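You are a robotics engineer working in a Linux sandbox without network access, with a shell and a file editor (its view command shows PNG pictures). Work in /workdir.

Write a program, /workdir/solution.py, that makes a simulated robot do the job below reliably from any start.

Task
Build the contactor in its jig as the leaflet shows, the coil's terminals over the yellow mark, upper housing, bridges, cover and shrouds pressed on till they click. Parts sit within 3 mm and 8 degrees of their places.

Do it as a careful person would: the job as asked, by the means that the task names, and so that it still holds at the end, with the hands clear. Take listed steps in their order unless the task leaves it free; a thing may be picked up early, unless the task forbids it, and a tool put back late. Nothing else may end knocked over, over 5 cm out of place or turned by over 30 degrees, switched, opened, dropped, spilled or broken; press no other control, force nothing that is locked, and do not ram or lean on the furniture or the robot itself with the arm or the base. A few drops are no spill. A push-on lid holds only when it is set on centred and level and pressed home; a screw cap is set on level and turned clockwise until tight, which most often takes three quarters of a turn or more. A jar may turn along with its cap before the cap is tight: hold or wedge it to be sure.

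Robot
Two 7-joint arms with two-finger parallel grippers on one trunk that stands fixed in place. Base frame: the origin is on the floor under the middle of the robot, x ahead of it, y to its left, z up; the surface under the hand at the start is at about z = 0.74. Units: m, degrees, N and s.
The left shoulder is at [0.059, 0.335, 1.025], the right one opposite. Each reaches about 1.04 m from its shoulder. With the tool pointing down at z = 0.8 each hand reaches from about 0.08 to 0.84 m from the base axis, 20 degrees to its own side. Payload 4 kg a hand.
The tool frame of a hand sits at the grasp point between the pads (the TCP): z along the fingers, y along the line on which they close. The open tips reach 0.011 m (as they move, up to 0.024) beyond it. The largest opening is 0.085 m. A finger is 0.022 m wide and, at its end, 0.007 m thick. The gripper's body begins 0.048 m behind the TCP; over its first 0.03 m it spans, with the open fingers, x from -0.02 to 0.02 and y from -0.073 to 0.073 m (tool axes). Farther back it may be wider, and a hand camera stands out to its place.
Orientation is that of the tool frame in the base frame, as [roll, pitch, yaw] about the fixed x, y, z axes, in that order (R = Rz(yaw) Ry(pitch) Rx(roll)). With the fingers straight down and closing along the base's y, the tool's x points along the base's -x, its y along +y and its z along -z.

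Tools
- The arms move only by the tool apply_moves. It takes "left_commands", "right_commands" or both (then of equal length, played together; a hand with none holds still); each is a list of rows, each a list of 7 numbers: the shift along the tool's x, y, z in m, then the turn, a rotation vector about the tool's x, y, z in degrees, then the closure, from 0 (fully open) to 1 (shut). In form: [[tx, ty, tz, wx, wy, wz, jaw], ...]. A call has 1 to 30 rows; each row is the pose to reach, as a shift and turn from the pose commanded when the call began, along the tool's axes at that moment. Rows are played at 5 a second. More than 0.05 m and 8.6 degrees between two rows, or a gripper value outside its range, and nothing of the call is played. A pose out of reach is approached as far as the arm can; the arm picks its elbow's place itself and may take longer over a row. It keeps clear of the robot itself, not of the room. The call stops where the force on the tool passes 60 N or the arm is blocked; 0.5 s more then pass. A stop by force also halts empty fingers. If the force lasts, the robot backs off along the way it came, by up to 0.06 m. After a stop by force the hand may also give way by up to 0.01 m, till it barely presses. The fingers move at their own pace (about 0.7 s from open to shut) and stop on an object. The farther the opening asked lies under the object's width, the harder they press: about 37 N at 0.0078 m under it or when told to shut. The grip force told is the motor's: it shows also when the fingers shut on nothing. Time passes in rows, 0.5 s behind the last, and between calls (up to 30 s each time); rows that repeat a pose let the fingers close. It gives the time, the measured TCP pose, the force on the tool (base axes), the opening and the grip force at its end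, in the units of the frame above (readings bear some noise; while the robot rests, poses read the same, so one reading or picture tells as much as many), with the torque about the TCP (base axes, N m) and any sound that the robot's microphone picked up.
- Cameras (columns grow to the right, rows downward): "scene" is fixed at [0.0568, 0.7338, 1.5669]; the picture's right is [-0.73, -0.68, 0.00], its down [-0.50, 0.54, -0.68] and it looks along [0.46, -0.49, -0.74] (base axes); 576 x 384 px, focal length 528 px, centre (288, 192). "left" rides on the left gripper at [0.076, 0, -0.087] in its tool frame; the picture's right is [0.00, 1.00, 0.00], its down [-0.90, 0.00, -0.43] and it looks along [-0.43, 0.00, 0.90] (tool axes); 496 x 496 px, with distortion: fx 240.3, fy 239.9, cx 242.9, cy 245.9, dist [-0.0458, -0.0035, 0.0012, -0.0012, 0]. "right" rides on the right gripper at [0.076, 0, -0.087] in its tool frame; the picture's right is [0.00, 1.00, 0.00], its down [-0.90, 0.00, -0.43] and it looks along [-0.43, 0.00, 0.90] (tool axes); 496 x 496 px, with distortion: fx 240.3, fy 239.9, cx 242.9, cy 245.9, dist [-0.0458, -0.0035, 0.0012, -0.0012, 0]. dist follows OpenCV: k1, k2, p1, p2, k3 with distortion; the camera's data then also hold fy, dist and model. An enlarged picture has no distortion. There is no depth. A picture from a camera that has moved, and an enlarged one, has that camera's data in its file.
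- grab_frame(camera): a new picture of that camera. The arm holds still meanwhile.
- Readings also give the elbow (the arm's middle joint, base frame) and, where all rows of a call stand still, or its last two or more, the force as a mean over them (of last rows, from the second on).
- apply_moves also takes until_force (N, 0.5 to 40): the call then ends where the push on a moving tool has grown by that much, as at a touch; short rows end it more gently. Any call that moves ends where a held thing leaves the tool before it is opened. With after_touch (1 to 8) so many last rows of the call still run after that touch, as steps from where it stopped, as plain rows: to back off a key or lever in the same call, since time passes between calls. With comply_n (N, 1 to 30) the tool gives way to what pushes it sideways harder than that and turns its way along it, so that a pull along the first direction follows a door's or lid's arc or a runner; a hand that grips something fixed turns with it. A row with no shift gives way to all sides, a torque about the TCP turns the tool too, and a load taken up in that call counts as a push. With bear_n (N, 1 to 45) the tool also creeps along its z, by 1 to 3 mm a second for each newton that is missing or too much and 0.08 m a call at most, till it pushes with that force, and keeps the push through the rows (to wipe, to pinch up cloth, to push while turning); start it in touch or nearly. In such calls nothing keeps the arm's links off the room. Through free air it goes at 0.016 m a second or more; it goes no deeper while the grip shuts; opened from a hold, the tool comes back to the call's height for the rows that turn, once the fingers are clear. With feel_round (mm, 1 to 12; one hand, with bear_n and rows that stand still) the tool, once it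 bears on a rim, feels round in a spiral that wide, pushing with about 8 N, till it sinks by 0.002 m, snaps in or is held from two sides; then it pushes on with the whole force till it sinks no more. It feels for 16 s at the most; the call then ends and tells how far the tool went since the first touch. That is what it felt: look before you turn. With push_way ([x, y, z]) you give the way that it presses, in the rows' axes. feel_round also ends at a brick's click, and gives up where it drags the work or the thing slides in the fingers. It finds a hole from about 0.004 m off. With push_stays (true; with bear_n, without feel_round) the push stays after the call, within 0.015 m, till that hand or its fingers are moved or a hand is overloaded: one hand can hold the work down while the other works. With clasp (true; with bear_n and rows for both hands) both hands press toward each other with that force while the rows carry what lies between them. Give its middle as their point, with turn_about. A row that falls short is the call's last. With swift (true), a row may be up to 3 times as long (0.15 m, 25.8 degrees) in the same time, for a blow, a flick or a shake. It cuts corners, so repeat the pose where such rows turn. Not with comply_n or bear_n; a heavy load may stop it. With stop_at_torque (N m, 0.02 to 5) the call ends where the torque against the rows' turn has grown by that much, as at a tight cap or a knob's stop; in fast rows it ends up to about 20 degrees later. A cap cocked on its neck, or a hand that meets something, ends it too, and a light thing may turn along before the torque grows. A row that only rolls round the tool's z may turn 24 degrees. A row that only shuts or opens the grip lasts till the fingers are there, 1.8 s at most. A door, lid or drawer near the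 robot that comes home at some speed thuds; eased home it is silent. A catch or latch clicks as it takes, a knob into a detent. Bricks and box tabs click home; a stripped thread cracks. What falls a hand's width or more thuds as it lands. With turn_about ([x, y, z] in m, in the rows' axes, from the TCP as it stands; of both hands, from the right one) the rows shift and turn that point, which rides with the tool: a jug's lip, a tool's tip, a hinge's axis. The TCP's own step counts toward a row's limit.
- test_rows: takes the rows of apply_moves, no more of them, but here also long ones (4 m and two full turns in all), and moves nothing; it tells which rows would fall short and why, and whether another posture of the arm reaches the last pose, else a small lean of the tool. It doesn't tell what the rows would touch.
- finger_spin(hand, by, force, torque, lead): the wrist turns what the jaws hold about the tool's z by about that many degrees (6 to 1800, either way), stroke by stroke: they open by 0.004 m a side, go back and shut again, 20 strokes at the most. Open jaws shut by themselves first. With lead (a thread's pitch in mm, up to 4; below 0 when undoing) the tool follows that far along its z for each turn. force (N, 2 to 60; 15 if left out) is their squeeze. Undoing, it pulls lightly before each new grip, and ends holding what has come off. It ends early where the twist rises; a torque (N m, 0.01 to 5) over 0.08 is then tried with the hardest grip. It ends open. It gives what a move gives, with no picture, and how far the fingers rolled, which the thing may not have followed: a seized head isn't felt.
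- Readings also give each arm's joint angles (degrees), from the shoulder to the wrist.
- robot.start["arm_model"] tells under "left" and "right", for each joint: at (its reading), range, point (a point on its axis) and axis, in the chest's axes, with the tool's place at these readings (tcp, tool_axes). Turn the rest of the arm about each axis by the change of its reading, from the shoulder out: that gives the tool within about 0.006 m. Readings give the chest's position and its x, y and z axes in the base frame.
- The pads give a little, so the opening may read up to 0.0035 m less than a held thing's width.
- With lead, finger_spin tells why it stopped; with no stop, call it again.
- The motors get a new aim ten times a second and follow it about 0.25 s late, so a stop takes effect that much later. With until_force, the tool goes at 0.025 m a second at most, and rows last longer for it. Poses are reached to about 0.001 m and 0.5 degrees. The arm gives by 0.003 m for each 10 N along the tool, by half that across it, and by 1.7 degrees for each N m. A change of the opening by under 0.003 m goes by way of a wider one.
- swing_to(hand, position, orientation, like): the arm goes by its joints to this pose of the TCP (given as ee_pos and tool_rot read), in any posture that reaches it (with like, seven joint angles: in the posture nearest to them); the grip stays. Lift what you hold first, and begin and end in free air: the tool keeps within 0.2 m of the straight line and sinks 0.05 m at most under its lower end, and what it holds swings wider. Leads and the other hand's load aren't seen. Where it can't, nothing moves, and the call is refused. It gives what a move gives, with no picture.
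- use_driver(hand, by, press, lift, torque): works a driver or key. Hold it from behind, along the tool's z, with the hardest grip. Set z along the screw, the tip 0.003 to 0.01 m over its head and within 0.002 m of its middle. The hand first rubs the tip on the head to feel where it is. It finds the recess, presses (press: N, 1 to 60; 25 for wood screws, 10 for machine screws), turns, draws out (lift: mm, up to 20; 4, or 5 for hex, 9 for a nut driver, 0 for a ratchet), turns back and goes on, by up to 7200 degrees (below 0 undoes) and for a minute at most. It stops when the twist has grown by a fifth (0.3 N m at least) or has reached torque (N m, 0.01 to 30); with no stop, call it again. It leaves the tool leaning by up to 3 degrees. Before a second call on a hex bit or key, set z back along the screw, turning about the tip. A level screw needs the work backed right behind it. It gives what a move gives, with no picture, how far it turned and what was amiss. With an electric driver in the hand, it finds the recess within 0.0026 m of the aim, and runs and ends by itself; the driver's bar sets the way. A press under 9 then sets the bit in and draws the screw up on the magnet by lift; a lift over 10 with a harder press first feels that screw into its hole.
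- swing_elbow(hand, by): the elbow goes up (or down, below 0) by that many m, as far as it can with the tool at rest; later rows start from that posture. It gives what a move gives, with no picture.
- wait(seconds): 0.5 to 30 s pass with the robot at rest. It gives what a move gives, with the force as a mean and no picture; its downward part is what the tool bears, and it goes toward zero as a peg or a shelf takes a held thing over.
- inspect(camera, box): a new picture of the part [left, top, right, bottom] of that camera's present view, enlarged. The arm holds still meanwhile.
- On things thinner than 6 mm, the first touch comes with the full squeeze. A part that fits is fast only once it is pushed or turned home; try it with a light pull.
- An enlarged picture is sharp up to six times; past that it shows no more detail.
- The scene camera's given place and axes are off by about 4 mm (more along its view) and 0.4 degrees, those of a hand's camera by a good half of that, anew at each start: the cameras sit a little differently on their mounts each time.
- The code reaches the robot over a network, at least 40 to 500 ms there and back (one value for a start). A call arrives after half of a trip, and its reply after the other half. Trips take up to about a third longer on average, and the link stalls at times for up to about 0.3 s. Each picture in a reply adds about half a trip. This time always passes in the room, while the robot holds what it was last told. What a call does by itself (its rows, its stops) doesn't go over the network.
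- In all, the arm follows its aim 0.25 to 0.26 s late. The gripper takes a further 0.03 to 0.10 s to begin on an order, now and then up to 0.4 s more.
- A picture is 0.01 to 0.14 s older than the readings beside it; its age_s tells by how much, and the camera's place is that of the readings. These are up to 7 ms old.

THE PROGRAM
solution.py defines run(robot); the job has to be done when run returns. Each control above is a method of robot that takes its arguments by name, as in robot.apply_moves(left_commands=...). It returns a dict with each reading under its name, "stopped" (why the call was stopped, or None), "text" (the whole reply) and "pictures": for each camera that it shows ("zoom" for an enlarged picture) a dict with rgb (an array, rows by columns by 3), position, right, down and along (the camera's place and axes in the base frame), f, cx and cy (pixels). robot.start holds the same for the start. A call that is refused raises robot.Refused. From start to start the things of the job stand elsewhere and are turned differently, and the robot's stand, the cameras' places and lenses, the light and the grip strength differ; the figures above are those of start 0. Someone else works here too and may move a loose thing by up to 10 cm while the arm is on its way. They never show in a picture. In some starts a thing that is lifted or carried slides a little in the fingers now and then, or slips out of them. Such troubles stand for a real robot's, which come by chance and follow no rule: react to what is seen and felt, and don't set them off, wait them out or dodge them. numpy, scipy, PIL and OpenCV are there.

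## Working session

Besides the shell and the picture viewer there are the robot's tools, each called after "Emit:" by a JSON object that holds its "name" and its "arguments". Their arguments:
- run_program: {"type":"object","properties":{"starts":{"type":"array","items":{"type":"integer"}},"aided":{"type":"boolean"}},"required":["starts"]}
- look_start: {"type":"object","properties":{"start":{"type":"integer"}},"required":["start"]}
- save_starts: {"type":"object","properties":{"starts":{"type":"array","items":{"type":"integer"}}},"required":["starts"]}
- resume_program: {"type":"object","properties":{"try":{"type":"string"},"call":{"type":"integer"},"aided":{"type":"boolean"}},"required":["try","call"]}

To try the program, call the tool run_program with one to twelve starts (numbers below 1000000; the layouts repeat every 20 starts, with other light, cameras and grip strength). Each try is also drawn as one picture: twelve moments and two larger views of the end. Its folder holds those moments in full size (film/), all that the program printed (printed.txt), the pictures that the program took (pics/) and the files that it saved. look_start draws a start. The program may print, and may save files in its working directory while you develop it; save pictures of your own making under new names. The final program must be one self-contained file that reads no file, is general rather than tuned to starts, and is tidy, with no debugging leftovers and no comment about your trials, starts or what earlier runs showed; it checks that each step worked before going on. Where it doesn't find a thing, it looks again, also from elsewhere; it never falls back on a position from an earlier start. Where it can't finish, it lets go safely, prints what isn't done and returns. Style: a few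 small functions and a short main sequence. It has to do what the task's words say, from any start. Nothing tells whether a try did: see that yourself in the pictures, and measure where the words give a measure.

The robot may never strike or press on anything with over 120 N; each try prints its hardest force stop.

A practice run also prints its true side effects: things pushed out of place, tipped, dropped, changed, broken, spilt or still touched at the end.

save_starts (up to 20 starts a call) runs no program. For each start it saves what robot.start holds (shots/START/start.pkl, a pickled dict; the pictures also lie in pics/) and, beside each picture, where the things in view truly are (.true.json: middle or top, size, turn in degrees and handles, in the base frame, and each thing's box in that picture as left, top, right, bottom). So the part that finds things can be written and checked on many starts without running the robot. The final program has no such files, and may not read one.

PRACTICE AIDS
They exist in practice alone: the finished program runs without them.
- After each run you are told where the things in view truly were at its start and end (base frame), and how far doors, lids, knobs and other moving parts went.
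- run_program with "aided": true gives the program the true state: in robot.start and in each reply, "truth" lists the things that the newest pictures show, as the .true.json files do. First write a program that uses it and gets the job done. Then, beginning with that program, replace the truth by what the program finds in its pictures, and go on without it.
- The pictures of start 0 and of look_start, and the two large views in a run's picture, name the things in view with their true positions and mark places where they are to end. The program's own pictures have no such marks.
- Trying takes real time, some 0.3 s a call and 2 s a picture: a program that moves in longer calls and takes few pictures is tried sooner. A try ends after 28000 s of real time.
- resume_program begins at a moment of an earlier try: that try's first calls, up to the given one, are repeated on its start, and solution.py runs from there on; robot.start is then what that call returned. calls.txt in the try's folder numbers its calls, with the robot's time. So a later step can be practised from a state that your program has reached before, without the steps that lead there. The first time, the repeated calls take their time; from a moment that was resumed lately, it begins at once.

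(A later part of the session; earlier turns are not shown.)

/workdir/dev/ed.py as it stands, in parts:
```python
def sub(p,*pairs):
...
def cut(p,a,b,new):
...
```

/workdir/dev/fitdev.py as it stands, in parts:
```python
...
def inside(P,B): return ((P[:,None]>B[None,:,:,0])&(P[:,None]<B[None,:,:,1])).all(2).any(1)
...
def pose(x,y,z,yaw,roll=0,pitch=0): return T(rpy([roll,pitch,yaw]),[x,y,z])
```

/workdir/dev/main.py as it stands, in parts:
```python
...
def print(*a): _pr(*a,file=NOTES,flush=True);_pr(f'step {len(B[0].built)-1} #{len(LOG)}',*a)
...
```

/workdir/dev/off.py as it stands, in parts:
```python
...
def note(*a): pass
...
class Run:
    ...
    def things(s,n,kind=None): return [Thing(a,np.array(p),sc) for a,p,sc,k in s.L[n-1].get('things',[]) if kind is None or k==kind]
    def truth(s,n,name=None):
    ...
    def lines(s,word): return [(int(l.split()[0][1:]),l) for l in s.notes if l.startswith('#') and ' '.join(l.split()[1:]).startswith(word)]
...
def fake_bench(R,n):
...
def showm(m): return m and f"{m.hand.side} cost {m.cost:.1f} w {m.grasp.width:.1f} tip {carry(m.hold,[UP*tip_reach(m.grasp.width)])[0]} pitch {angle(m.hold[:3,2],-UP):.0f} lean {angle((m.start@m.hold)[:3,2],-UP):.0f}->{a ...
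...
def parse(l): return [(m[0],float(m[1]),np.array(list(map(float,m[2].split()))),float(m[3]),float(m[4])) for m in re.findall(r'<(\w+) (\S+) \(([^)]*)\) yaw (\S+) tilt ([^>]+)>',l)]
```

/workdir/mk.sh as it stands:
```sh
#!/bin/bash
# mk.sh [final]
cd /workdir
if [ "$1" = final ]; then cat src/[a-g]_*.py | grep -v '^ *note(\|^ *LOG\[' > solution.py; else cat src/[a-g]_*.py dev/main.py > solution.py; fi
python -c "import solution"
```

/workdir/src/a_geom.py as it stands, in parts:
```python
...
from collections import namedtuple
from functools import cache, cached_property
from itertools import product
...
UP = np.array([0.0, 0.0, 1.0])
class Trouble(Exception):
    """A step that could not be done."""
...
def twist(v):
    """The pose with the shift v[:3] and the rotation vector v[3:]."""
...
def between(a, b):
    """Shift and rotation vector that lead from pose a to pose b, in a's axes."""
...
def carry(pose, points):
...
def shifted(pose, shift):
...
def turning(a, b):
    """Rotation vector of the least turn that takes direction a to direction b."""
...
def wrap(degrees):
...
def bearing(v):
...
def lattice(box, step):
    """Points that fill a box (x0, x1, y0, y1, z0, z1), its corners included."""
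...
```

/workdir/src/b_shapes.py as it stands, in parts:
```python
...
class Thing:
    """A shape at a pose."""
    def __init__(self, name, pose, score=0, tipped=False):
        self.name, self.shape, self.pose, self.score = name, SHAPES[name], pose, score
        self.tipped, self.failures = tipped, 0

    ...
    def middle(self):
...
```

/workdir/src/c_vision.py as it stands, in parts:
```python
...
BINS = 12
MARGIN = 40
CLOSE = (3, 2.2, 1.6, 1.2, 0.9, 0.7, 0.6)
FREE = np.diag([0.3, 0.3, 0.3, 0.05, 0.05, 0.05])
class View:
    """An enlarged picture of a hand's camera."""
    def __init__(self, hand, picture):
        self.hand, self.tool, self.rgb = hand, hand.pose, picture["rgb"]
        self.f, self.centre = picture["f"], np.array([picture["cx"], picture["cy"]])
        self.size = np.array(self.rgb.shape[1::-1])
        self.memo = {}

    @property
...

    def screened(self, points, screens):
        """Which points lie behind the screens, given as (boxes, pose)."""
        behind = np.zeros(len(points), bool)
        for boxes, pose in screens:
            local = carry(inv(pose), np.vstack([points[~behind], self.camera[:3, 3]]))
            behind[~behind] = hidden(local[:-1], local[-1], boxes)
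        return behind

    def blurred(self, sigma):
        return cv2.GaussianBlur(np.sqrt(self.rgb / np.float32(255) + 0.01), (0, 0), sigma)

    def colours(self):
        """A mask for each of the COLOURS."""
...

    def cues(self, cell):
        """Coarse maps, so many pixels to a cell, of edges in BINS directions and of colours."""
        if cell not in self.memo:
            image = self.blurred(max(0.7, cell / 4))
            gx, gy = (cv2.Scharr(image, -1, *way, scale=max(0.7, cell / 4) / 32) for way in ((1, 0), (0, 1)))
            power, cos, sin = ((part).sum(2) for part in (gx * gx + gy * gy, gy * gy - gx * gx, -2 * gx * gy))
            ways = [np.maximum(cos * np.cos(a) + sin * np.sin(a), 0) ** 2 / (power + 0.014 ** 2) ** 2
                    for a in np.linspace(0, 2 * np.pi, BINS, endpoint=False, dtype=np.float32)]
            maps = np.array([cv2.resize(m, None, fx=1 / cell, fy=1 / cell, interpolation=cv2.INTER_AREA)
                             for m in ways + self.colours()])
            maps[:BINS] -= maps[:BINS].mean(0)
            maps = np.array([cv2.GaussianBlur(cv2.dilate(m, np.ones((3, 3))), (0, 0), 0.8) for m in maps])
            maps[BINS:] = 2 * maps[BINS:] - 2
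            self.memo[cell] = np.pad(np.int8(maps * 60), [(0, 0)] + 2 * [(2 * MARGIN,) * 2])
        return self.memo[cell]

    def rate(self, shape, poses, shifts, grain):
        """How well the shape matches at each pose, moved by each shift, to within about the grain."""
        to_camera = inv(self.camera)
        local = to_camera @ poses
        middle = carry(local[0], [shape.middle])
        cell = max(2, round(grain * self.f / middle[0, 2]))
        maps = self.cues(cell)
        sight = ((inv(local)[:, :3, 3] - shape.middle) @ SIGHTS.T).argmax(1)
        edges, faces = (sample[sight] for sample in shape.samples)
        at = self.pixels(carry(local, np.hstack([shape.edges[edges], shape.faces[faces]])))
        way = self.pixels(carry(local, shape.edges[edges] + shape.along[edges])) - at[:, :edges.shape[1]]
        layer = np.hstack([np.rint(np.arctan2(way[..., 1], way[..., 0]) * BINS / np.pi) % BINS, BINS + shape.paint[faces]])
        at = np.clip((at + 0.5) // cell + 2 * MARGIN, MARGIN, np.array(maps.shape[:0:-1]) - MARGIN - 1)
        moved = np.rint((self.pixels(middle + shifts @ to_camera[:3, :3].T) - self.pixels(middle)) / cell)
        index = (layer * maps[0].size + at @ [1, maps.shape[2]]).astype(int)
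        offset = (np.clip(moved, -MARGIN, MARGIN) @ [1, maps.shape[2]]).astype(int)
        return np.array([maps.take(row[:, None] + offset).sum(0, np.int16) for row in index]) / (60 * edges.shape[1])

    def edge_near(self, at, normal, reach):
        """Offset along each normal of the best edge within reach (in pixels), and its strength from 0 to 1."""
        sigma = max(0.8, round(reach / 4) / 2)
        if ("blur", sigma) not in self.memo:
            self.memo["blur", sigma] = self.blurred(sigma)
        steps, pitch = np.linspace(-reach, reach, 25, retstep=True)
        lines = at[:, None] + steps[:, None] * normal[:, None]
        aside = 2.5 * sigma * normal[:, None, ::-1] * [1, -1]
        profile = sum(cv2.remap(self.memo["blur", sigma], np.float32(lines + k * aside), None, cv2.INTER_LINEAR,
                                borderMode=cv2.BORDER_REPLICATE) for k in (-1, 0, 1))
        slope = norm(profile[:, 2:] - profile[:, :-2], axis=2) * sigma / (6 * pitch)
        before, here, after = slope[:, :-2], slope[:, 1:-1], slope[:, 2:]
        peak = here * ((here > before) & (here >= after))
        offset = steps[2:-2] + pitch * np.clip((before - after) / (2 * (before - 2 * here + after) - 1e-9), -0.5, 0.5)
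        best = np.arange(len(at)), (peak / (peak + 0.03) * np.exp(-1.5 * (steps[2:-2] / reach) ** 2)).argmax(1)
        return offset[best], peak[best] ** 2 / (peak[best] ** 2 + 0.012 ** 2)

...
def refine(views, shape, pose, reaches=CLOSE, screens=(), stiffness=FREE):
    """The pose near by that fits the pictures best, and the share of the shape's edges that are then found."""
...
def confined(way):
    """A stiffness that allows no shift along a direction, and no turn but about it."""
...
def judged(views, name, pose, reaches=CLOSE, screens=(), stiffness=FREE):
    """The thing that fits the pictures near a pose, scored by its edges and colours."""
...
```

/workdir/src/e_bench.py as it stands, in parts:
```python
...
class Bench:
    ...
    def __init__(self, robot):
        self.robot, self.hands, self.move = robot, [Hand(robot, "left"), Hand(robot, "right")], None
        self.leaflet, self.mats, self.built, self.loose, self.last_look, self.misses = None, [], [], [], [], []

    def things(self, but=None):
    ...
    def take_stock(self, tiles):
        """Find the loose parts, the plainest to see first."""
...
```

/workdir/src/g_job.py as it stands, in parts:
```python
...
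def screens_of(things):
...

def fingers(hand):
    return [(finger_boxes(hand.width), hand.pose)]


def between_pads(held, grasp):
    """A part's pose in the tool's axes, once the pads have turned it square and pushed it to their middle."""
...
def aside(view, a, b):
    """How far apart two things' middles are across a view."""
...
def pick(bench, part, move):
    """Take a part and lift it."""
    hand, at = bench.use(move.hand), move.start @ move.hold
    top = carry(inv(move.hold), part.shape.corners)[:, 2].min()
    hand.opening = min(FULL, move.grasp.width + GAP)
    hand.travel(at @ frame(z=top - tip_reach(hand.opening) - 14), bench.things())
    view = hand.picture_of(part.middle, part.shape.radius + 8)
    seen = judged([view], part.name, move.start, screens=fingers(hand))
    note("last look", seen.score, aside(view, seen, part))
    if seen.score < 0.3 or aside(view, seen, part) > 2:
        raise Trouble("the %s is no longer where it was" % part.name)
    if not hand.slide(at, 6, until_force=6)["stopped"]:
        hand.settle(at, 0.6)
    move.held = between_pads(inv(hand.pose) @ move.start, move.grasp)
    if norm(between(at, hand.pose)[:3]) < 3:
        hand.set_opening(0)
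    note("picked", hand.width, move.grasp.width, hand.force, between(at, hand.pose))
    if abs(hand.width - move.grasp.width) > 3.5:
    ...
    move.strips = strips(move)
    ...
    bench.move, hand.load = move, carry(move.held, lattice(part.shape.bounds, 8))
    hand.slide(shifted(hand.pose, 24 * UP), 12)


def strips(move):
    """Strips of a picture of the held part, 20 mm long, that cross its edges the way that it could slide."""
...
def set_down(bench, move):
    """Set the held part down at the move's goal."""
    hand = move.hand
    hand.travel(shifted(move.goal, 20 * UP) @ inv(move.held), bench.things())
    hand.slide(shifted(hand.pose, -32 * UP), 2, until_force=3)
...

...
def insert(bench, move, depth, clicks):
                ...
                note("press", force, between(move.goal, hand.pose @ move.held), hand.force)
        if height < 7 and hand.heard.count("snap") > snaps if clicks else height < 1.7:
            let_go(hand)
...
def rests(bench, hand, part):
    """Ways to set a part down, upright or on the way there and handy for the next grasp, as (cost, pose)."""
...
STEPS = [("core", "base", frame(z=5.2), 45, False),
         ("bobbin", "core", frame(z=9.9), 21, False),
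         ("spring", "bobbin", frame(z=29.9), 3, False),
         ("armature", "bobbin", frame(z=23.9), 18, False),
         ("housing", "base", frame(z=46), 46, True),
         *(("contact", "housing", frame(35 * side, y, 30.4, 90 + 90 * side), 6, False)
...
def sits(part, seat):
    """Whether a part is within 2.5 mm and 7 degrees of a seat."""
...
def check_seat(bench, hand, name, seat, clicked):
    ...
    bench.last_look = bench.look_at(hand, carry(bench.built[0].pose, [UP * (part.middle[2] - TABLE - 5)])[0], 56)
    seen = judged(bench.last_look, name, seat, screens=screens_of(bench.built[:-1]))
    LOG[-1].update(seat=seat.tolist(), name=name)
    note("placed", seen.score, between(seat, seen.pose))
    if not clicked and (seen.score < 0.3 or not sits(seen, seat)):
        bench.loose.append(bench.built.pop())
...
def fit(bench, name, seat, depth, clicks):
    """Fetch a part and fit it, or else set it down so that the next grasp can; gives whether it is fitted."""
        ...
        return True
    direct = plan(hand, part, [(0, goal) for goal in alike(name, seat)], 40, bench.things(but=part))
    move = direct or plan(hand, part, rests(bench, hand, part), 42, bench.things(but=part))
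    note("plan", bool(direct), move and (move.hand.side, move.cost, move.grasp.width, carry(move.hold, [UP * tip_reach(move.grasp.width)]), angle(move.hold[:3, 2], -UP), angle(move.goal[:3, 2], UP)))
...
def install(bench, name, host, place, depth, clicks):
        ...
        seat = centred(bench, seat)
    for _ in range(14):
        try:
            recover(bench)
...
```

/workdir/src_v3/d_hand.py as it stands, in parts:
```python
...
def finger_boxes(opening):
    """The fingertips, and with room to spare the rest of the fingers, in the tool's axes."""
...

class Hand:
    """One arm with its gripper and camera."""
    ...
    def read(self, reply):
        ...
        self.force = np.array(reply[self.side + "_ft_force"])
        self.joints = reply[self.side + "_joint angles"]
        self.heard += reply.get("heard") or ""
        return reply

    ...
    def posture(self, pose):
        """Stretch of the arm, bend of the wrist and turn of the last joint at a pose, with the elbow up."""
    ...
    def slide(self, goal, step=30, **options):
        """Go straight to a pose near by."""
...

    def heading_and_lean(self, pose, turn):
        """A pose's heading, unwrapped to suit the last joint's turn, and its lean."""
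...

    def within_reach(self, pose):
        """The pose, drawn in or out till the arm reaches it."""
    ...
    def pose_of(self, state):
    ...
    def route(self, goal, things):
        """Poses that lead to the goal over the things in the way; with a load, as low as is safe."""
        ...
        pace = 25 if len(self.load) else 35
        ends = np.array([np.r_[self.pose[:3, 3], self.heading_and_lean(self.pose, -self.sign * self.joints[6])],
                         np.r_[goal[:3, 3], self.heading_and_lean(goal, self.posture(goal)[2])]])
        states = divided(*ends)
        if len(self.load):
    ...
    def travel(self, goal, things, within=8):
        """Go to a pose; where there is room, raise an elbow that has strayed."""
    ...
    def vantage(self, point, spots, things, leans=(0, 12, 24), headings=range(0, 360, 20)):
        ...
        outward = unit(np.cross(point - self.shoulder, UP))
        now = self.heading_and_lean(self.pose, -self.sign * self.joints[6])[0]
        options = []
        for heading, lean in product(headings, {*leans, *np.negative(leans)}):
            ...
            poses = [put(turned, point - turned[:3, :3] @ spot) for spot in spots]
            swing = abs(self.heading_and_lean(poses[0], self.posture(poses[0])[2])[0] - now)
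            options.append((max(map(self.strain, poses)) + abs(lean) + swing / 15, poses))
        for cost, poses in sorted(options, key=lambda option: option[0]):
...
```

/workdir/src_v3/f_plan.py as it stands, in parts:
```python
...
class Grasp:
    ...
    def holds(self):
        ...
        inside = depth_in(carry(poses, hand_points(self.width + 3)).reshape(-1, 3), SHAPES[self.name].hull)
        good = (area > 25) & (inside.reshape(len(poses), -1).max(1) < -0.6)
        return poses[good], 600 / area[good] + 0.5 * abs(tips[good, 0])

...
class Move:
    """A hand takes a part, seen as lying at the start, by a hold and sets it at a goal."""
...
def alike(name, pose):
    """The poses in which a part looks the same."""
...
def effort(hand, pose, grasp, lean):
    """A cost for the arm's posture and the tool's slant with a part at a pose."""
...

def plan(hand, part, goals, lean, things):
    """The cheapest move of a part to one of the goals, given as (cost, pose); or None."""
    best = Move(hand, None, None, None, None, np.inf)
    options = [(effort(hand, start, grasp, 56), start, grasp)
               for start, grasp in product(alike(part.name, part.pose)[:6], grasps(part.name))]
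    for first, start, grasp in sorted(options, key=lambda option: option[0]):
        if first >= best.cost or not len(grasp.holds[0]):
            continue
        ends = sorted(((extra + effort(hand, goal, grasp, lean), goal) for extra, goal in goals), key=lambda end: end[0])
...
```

```bash
cd /workdir; python - <<'E'
exec(open('dev/ed.py').read())
cut('d_hand.py','    def heading_and_lean','    def within_reach','''    def ends(self, goal):
        """The states (position, heading, lean) now and at a goal, turning the way that the last joint allows."""
        def overrun(ends):
            turns = [self.posture(self.pose_of(state))[2] for state in np.linspace(*ends, 40)]
            return abs(np.unwrap([self.turn, *turns], period=360)[-1] - turns[-1])

        ends = np.array([state_of(self.pose), state_of(goal)])
        ends[1, 3] = ends[0, 3] + wrap(ends[1, 3] - ends[0, 3])
        return min((ends + np.outer([0, turn], np.eye(7)[3]) for turn in (0, 360, -360)), key=lambda ends: round(overrun(ends)))

''')
sub('d_hand.py',('''        ends = np.array([np.r_[self.pose[:3, 3], self.heading_and_lean(self.pose, -self.sign * self.joints[6])],
                         np.r_[goal[:3, 3], self.heading_and_lean(goal, self.posture(goal)[2])]])
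''','''        ends = self.ends(goal)
'''),
('''        now = self.heading_and_lean(self.pose, -self.sign * self.joints[6])[0]
''',''),
('''            swing = abs(self.heading_and_lean(poses[0], self.posture(poses[0])[2])[0] - now)
''','''            swing = abs(self.posture(poses[0])[2] - self.turn)
'''),
('''        self.joints = reply[self.side + "_joint angles"]
''','''        self.joints = reply[self.side + "_joint angles"]
        self.turn = -self.sign * self.joints[6]
'''),
('''class Hand:''','''def state_of(pose):
    """A tool pose as position, heading and lean."""
    lean = turning(-UP, pose[:3, 2])
    return np.r_[pose[:3, 3], bearing((twist([0, 0, 0, *-lean]) @ pose)[:3, 0]), lean]


class Hand:'''))
sub('f_plan.py',('''        good = (area > 25) & (inside.reshape(len(poses), -1).max(1) < -0.6)
        return poses[good], 600 / area[good] + 0.5 * abs(tips[good, 0])''','''        room = -inside.reshape(len(poses), -1).max(1)
        good = (area > 25) & (room > 0.6)
        return poses[good], 600 / area[good] + 0.5 * abs(tips[good, 0]) + 9 / np.minimum(room[good], 1.5) - 6'''),
('''def plan(hand, part, goals, lean, things):
    """The cheapest move of a part to one of the goals, given as (cost, pose); or None."""
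    best = Move(hand, None, None, None, None, np.inf)
    options = [(effort(hand, start, grasp, 56), start, grasp)
''','''def plan(hand, part, goals, lean, things):
    """The cheapest move of a part to one of the goals, given as (cost, pose), unlike those tried before; or None."""
    def repeats(at):
        return sum(norm(between(at, tried)[3:]) < 20 for tried in part.tried)

    best = Move(hand, None, None, None, None, np.inf)
    options = [(effort(hand, start, grasp, 56) + 25 * repeats(start @ grasp.centre), start, grasp)
'''))
sub('b_shapes.py',('self.tipped, self.failures = tipped, 0','self.tipped, self.failures, self.tried = tipped, 0, []'))
sub('g_job.py',('''    top = carry(inv(move.hold)''','''    part.tried.append(at)
    top = carry(inv(move.hold)'''),
('''    hand.slide(shifted(hand.pose, 24 * UP), 12)


def strips''','''    if hand.slide(shifted(hand.pose, 24 * UP), 12)["stopped"]:
        raise Trouble("the %s was not lifted" % part.name)


def strips'''))
E
sed -n '/== 6/,/== 8/p' runs/022_start10/notes.txt | cut -c1-190 | grep -v "flat\|swung\|host"
```

```text
#85 == 6 contact 434.10
#87 close <contact 1.00 (578.8 -159.8 754.4) yaw 20.3 tilt 0.1> <contact 0.52 (579.0 -160.2 755.2) yaw 20.1 tilt 0.0>
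#87 plan True (right 16.35 13.60 [[0.  6.  7.3]] 7.50 0.00)
#88 last look -0.41 2.17
Trying again: the contact is no longer where it was
#90 close <contact 0.66 (705.7 -338.9 756.9) yaw 89.3 tilt 2.8> <contact 0.54 (705.8 -338.9 755.2) yaw 90.5 tilt 0.0>
#90 plan True (right 15.72 11.80 [[-3.   0.   9.3]] 0.00 0.00)
#91 last look 0.56 1.09
#91 picked 12.70 11.80 [-0.3 -0.2  0. ] [-0.4 -0.4  0.3 -0.1  0.  -0.2]
#93 in hand 12.70 0.00 0.66 0.66
#93 down (0 0) [ 0.9  0.5  4.3 -0.1 -0.   0.2] [ 0.   0.  -0.2]
#94 in hand 12.70 0.00 0.70 0.70
#94 down (0 1) [-0.5  1.   4.8  0.  -0.4  0.3] [-1.1  1.3  0.9]
#95 in hand 12.70 0.00 0.72 0.72
#95 down (0 -1) [-0.5 -0.7  5.1  0.1  0.2  0.2] [-0.2  0.1 -0.2]
#96 in hand 12.70 0.00 0.70 0.70
#96 down (1 0) [-1.5  0.7  0.4  0.1  0.   0.1] [0.6 0.3 1.5]
#98 placed 0.55 [ 0.2  1.5 -0.8  5.7 -4.1 -0.5]
Trying again: the contact does not sit in its place
#100 close <contact 1.00 (623.1 51.9 833.6) yaw -90.3 tilt 0.0> <contact 0.56 (624.0 52.4 832.2) yaw -90.1 tilt 2.6>
#102 placed 0.60 [-0.9 -0.1 -1.  -3.8  1.1 -1.1]
#102 == 7 contact 529.00
#104 close <contact 0.64 (427.0 -279.7 746.8) yaw 160.6 tilt 6.9> <contact 0.55 (425.5 -279.6 747.2) yaw 158.6 tilt 0.0>
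#104 plan True (right 15.84 11.80 [[-0.2  0.   8.9]] 7.50 0.00)
#105 last look 0.50 0.24
#105 picked 13.20 11.80 [ 0.1  0.3 -0.1] [ 0.4  0.7  0.3  0.1  0.3 -0.1]
#107 in hand 13.20 0.00 0.55 0.55
#107 down (0 0) [-0.  -0.7  1.6  0.3  0.1 -0.1] [-0.3 -0.5  0.6]
#109 placed 0.56 [ 0.8 -1.4  0.4 -5.5 -3.9  2.1]
Trying again: the contact does not sit in its place
#111 close <contact 1.00 (656.7 -1.6 833.6) yaw 89.5 tilt 0.0> <contact 0.54 (656.9 -1.1 833.3) yaw 89.2 tilt 10.8>
#111 plan True (right 26.11 11.80 [[-3.   0.  10.4]] 0.00 0.00)
#112 last look 0.56 0.65
#112 picked 13.40 11.80 [-0.5  0.9  0.5] [-0.   0.3  0.5  0.1  0.   0.3]
#114 in hand 13.40 0.00 0.62 0.62
#114 down (0 0) [-0.2 -0.3 -1.1 -0.4 -0.3  0.4] [-0.6 -0.3  4.4]
#116 placed 0.56 [-0.   0.1 -0.5  4.2  0.4 -0.6]
#116 == 8 contact 606.30
```

```bash
cd /workdir; cat > /tmp/a.py <<'E'
exec(open('/workdir/dev/off.py').read())
import collections
H=collections.defaultdict(list)
for d in sorted(glob.glob('/workdir/runs/022*')):
    R=Run(d.split('/')[-1]);last=None;first=None
    for l in R.notes:
        w=l.split()
        if len(w)<2: continue
        if w[1]=='==': name=w[3]
        if w[1]=='picked': last=None;k=0
        if w[1]=='down': last=list(map(float,re.findall(r'\[([^\]]*)\]',l)[0].split()));k+=1
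        if w[1]=='placed' and last:
            n=int(w[0][1:]);seat=np.array(R.L[n-1]['seat']);m=Thing(name,seat).middle
            t=min(R.truth(n,name) or [(0,m*np.nan,0,-1)],key=lambda t:norm(t[1]-m))
            e=list(map(float,re.findall(r'\[([^\]]*)\]',l)[0].split()))
            H[name].append((last[2],k,t[3],round(t[1][2]-m[2],1),round(float(norm(e[3:5])),1)))
for k,v in H.items(): print(k,' '.join(f'{a[0]}/{a[1]}:{a[2]}°,{a[3]:.0f},{a[4]:.0f}' for a in sorted(v)))
E
python /tmp/a.py
```

```text
core -1.1/1:0°,0,1 -0.7/1:0°,0,1 -0.5/1:0°,0,3 -0.3/1:0°,0,1 -0.2/1:0°,0,2 0.8/1:0°,0,1
bobbin -0.7/1:0°,-0,0 -0.3/1:0°,-0,0 -0.3/1:0°,-0,0 0.2/1:0°,-0,2 0.4/1:0°,-0,0 1.0/1:0°,-0,1
spring -0.3/1:0°,0,2 -0.2/1:0°,-0,0 -0.1/1:0°,0,1 0.0/1:0°,0,0 0.3/1:0°,0,1 0.8/1:0°,0,1
armature -0.9/1:0°,-0,1 -0.2/1:0°,-0,2 -0.1/1:0°,-0,1 0.1/1:0°,-0,1 1.0/1:0°,-0,1 1.5/1:0°,-0,1
housing -0.7/1:0°,0,0 -0.2/1:0°,0,0 -0.1/1:0°,0,0 0.1/1:0°,0,0 0.1/1:0°,0,0 5.4/1:0°,0,0
contact -1.1/1:0°,0,4 -0.8/1:0°,0,4 -0.8/1:0°,0,5 -0.7/1:0°,0,1 -0.7/1:0°,0,2 -0.6/1:0°,0,2 -0.6/1:0°,0,4 -0.5/1:0°,0,4 -0.5/1:0°,0,4 -0.4/1:0°,0,2 -0.4/1:0°,0,2 -0.4/1:0°,0,3 -0.4/1:0°,0,3 -0.3/1:0°,0,0 -0.3/1:0°,0,2 -0.3/1:0°,0,4 -0.2/1:0°,0,4 -0.1/1:0°,0,1 -0.1/1:0°,0,1 -0.1/1:0°,0,4 -0.1/2:0°,0,6 -0.1/3:0°,0,2 -0.0/1:0°,0,2 0.0/1:0°,0,2 -0.0/1:0°,0,2 0.0/1:0°,0,2 0.1/1:0°,0,2 0.1/1:0°,0,2 0.2/1:0°,0,2 0.4/1:0°,0,3 0.4/1:0°,0,3 0.4/4:0°,0,4 0.4/4:0°,0,7 0.5/4:0°,0,2 0.8/1:0°,0,3 0.9/1:0°,0,3 1.6/1:6°,1,7
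bridge -1.7/1:0°,-1,1 -1.5/1:0°,-1,0 -1.4/1:0°,-1,0 -1.3/1:0°,-1,1 -1.2/1:0°,-1,0 -1.1/1:0°,-1,1 -1.1/1:0°,-1,1 -0.8/1:0°,-1,1 -0.7/1:0°,-1,0 -0.7/1:0°,-1,0 -0.7/1:0°,-1,1 -0.6/1:0°,-1,0 -0.5/1:0°,-1,0 0.4/1:0°,-1,1 1.2/1:0°,-1,1
cover -2.1/1:0°,-1,1 -1.6/1:0°,-1,0 -0.7/3:0°,-1,0 -0.7/3:0°,-1,1 -0.5/1:0°,-1,2
shroud -0.3/1:0°,0,5 -0.3/1:0°,0,10 -0.2/1:0°,-87,3 -0.1/2:0°,0,5 0.0/2:0°,0,3 0.3/1:0°,0,13 0.4/1:0°,0,4 0.4/2:0°,0,3 0.4/2:0°,0,4 0.9/1:0°,0,10
```

```bash
cd /workdir; cat > /tmp/a.py <<'E'
exec(open('/workdir/dev/off.py').read())
import collections
H=collections.defaultdict(list)
for d in sorted(glob.glob('/workdir/runs/022*')):
    R=Run(d.split('/')[-1])
    for n,l in R.lines('placed'):
        name=R.L[n-1]['name']
        if name not in('contact','shroud'): continue
        seat=np.array(R.L[n-1]['seat']);V=[R[n-1],R[n]];S=screens_of(R.things(n,1)[:-1])
        f=judged(V,name,seat,screens=S);g=judged(V,name,seat,screens=S,stiffness=confined(UP))
        t=min(R.truth(n,name),key=lambda t:norm(t[1]-f.middle))
        H[name].append((round(f.score-g.score,2),round(g.score,2),round(f.tilt),t[3],round(norm(between(seat,g.pose)[:2]),1)))
for k,v in H.items(): print(k,' '.join(f'{a[0]}/{a[1]}:{a[2]}({a[3]}),{a[4]}' for a in sorted(v)))
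E
python /tmp/a.py
```

```text
contact -0.03/0.56:5(0),1.1 -0.02/0.58:3(0),0.5 -0.02/0.61:4(0),0.4 -0.01/0.58:2(0),0.1 -0.01/0.6:6(0),0.3 -0.01/0.62:2(0),1.4 0.0/0.59:2(0),1.3 -0.0/0.59:4(0),0.4 -0.0/0.59:4(0),1.2 0.0/0.6:2(0),0.1 0.0/0.6:4(0),0.4 0.0/0.61:2(0),0.2 -0.0/0.63:1(0),0.8 0.01/0.52:2(0),0.3 0.01/0.54:7(0),0.9 0.01/0.55:3(0),0.6 0.01/0.55:4(0),0.3 0.01/0.58:3(0),0.8 0.01/0.58:4(0),0.4 0.01/0.6:2(0),0.4 0.01/0.6:2(0),0.8 0.02/0.55:2(0),0.3 0.02/0.57:1(0),0.6 0.02/0.57:4(0),0.2 0.02/0.58:3(0),0.4 0.02/0.58:3(0),0.6 0.02/0.6:4(0),0.4 0.02/0.62:3(0),0.3 0.02/0.63:2(0),0.3 0.03/0.56:2(0),0.6 0.03/0.59:1(0),0.5 0.03/0.6:3(0),0.1 0.04/0.52:7(6),0.9 0.04/0.56:2(0),0.5 0.05/0.56:0(0),0.0 0.05/0.57:2(0),0.7 0.11/0.49:4(0),0.9
shroud -0.04/0.52:4(0),0.8 -0.04/0.57:10(0),0.4 -0.03/0.57:5(0),0.2 -0.01/0.56:10(0),0.3 0.0/0.51:3(0),0.5 0.01/0.49:13(0),0.3 0.05/0.47:4(0),0.5 0.05/0.58:3(0),0.1 0.08/0.47:3(0),0.7 0.09/0.49:5(0),0.3
```

```bash
cd /workdir; cat > /tmp/a.py <<'E'
exec(open('/workdir/dev/off.py').read())
out=[]
for d in sorted(glob.glob('/workdir/runs/022*')):
    R=Run(d.split('/')[-1]);C=dict(R.lines('close'))
    for n,l in R.lines('last look'):
        p=parse(C[n-1])[1];T=R.things(n);part=min(T,key=lambda t:norm(t.middle-p[2]));v=R[n]
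        S=fingers(v.hand)+screens_of([t for t in T if t is not part and t.name!='mat'])
        pose,share=refine([v],part.shape,part.pose,screens=S)
        out.append((round(float(share),2),float(l.split()[3]),round(float(aside(v,Thing(part.name,pose),part)),1),part.name,R.name[9:],n))
print(sorted(out)[:22]);print(sorted(out,key=lambda o:-o[2])[:8])
E
python /tmp/a.py
```

```text
[(0.01, -0.41, 2.2, 'contact', '10', 88), (0.02, -0.22, 1.1, 'bridge', '15', 147), (0.59, 0.49, 0.4, 'core', '19', 39), (0.6, 0.48, 0.4, 'contact', '19', 101), (0.61, 0.5, 0.2, 'armature', '10', 60), (0.61, 0.5, 0.5, 'core', '12', 39), (0.62, 0.45, 0.8, 'contact', '19', 94), (0.62, 0.46, 0.1, 'shroud', '12', 146), (0.62, 0.47, 0.5, 'contact', '15', 104), (0.63, 0.43, 0.3, 'armature', '3', 70), (0.63, 0.44, 0.4, 'armature', '16', 71), (0.63, 0.51, 0.3, 'core', '16', 44), (0.63, 0.51, 0.5, 'core', '15', 39), (0.63, 0.52, 0.4, 'core', '16', 39), (0.63, 0.52, 0.7, 'core', '15', 45), (0.64, 0.45, 0.8, 'contact', '19', 119), (0.64, 0.48, 0.7, 'core', '16', 50), (0.64, 0.5, 0.4, 'armature', '19', 60), (0.64, 0.5, 0.6, 'contact', '12', 88), (0.64, 0.51, 0.4, 'core', '3', 39), (0.66, 0.46, 0.4, 'armature', '15', 66), (0.66, 0.52, 0.6, 'core', '10', 39)]
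[(0.01, -0.41, 2.2, 'contact', '10', 88), (0.74, 0.22, 1.2, 'contact', '3', 138), (0.7, 0.56, 1.1, 'contact', '10', 91), (0.02, -0.22, 1.1, 'bridge', '15', 147), (0.66, 0.54, 1.0, 'housing', '15', 73), (0.7, 0.46, 1.0, 'housing', '15', 78), (0.8, 0.63, 1.0, 'contact', '3', 128), (0.75, 0.6, 0.9, 'contact', '12', 95)]
```

```bash
cd /workdir; python - <<'E'
exec(open('dev/ed.py').read())
sub('b_shapes.py',('self.tipped, self.failures, self.tried = tipped, 0, []','self.tipped, self.failures = tipped, 0'))
sub('e_bench.py',('''        self.leaflet, self.mats, self.built, self.loose, self.last_look, self.misses = None, [], [], [], [], []
''','''        self.leaflet, self.mats, self.built, self.loose = None, [], [], []
        self.last_look, self.misses, self.tried = [], [], []
'''))
sub('f_plan.py',('def plan(hand, part, goals, lean, things):','def plan(bench, hand, part, goals, lean):'),
('''        return sum(norm(between(at, tried)[3:]) < 20 for tried in part.tried)

    best = Move(hand, None, None, None, None, np.inf)
''','''        return sum(norm(between(at, tried)) < 20 for tried in bench.tried)

    best, things = Move(hand, None, None, None, None, np.inf), bench.things(but=part)
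'''))
sub('g_job.py',('    part.tried.append(at)\n','    bench.tried.append(move.start @ move.grasp.centre)\n'),
('''    seen = judged([view], part.name, move.start, screens=fingers(hand))
    note("last look", seen.score, aside(view, seen, part))
    if seen.score < 0.3 or aside(view, seen, part) > 2:
''','''    screens = [(finger_boxes(hand.width), hand.pose), *screens_of(bench.things(but=part))]
    seen = Thing(part.name, *refine([view], part.shape, move.start, screens=screens))
    note("last look", seen.score, aside(view, seen, part))
    if seen.score < 0.35 or aside(view, seen, part) > 2:
        part.score = 0
'''),
('''def fingers(hand):
    return [(finger_boxes(hand.width), hand.pose)]


''',''),
('plan(hand, part, [(0, goal) for goal in alike(name, seat)], 40, bench.things(but=part))','plan(bench, hand, part, [(0, goal) for goal in alike(name, seat)], 40)'),
('plan(hand, part, rests(bench, hand, part), 42, bench.things(but=part))','plan(bench, hand, part, rests(bench, hand, part), 42)'),
('''    seen = judged(bench.last_look, name, seat, screens=screens_of(bench.built[:-1]))
''','''    seen, level = (judged(bench.last_look, name, seat, CLOSE, screens_of(bench.built[:-1]), stiffness)
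                   for stiffness in (FREE, confined(UP)))
'''),
('''    if not clicked and (seen.score < 0.3 or not sits(seen, seat)):''','''    if not clicked and not any(fit.score > max(0.33, seen.score - 0.03) and sits(fit, seat) for fit in (seen, level)):'''),
('''height < 7 and hand.heard.count("snap") > snaps if clicks else height < 1.7:''','''height < 7 and hand.heard.count("snap") > snaps if clicks else height < slack:'''),
('''    hand = move.hand
    hand.travel(shifted(move.goal, (depth + 12)''','''    hand, slack = move.hand, 1.2 if move.grasp.name == "contact" else 1.7
    hand.travel(shifted(move.goal, (depth + 12)'''),
('''    for _ in range(14):
''','''    bench.tried = []
    for _ in range(14):
'''))
sub('c_vision.py',('''    def screened(self, points, screens):
        """Which points lie behind the screens, given as (boxes, pose)."""
        behind = np.zeros(len(points), bool)
        for boxes, pose in screens:
''','''    def screened(self, points, screens):
        """Which points lie behind the screens, given as (boxes, pose)."""
        behind = np.zeros(len(points), bool)
        for boxes, pose in screens:
'''))
E
cat > /tmp/a.py <<'E'
exec(open('/workdir/dev/off.py').read())
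R=Run('022_start3');B=fake_bench(R,111);B.tried=[];h=B.hands[1]
part=[t for t in R.things(112,2) if t.name=='contact' and t.middle[1]<-530 and t.middle[0]>600][0];B.loose=[t for t in R.things(112,2) if norm(t.middle-part.middle)>1]
seat=[t for t in B.built if t.name=='housing'][0].pose@STEPS[9][2]
for k in range(3):
    m=plan(B,h,part,[(0,seat)],40);print(showm(m));B.tried.append(m.start@m.grasp.centre)
    h.pose=shifted(m.start@m.hold,24*UP);h.opening=0;h.width=14;h.load=carry(inv(m.hold),lattice(part.shape.bounds,8));h.turn=h.posture(h.pose)[2]
    t0=time.time();print(np.array([h.posture(p) for p in [h.pose]+h.route(shifted(seat,18*UP)@m.hold,B.things())]).round().T[2,::2],time.time()-t0)
# mats as screens
for run,n in ('022_start3',135),('022_start12',39),('022_start12',95):
    R=Run(run);C=dict(R.lines('close'));p=parse(C[n-1])[1];T=R.things(n);part=min(T,key=lambda t:norm(t.middle-p[2]));v=R[n];t0=time.time()
    print(refine([v],part.shape,part.pose,screens=[(finger_boxes(v.hand.width),v.hand.pose)]+screens_of([t for t in T if t is not part]))[1],time.time()-t0)
E
python /tmp/a.py; python dev/t_flip.py 2>&1 | tail -5 | cut -c1-200; grep -n "plan(" dev/t_flip.py
```

```text
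right cost 43.7 w 13.6 tip [ 0.   -4.42 11.3 ] pitch 38 lean 37->38 goal tilt 0
[-59. -60. -53. -42. -23. -12.  -3.   5.  14.  31.  66.  72.  66.] 0.13058781623840332
right cost 47.1 w 13.6 tip [ 0.   -4.1  12.99] pitch 23 lean 22->23 goal tilt 0
[ 66.  62.  56.  49.  48.  36.  19.  -3. -18. -29. -28. -34. -44.] 0.13766932487487793
right cost 68.7 w 13.6 tip [ 0.   -4.42 11.3 ] pitch 38 lean 37->38 goal tilt 0
[-59. -60. -53. -42. -23. -12.  -3.   5.  14.  31.  66.  72.  66.] 0.12796235084533691
0.7554236006063032 0.07813072204589844
0.6114437950490633 0.08637070655822754
0.7452434708764913 0.09456038475036621
Traceback (most recent call last):
  File "/workdir/dev/t_flip.py", line 2, in <module>
    R=Run('014_start2');rng=np.random.default_rng(int(sys.argv[1]))
                                                      ~~~~~~~~^^^
IndexError: list index out of range
15:            if plan(h,part,[(0,g) for g in alike(name,seat)],40,B.things()): chain+='D';break
16:            m=plan(h,part,rests(B,h,part),42,B.things())
```

```bash
cd /workdir; python - <<'E'
exec(open('dev/ed.py').read())
sub('a_geom.py',('import cache, cached_property','import cache, cached_property, lru_cache'))
sub('c_vision.py',('''        self.memo = {}
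''',''),('''    def blurred(self''','''    @lru_cache(16)
    def blurred(self'''),
('''        if ("blur", sigma) not in self.memo:
            self.memo["blur", sigma] = self.blurred(sigma)
''',''),('self.memo["blur", sigma]','self.blurred(sigma)'))
cut('c_vision.py','    def cues(','    def rate(','''    @lru_cache(48)
    def cues(self, cell):
        """Coarse maps, so many pixels to a cell, of edges in BINS directions and of colours."""
        sigma = max(0.7, cell / 4)
        gx, gy = (cv2.Scharr(self.blurred(sigma), -1, *way, scale=sigma / 32) for way in ((1, 0), (0, 1)))
        power, cos, sin = (part.sum(2) for part in (gx * gx + gy * gy, gy * gy - gx * gx, -2 * gx * gy))
        ways = [np.maximum(cos * np.cos(a) + sin * np.sin(a), 0) ** 2 / (power + 0.014 ** 2) ** 2
                for a in np.linspace(0, 2 * np.pi, BINS, endpoint=False, dtype=np.float32)]
        maps = np.array([cv2.resize(m, None, fx=1 / cell, fy=1 / cell, interpolation=cv2.INTER_AREA)
                         for m in ways + self.colours()])
        maps[:BINS] -= maps[:BINS].mean(0)
        maps = np.array([cv2.GaussianBlur(cv2.dilate(m, np.ones((3, 3))), (0, 0), 0.8) for m in maps])
        maps[BINS:] = 2 * maps[BINS:] - 2
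        return np.pad(np.int8(maps * 60), [(0, 0)] + 2 * [(2 * MARGIN,) * 2])

''')
E
./mk.sh; cat > /tmp/a.py <<'E'
exec(open('/workdir/dev/off.py').read())
import resource
R=Run('022_start12');B=fake_bench(R,39);B.loose=[];tiles=[v for v in (R[n] for n in range(1,21)) if v.f>250];t0=time.time();B.take_stock(tiles);print(len(B.loose),time.time()-t0,resource.getrusage(0).ru_maxrss//1000,View.cues.cache_info(),View.blurred.cache_info())
E
python /tmp/a.py
```

```text
17 42.820250511169434 262 CacheInfo(hits=5691, misses=18, maxsize=48, currsize=18) CacheInfo(hits=12556, misses=35, maxsize=16, currsize=16)
```

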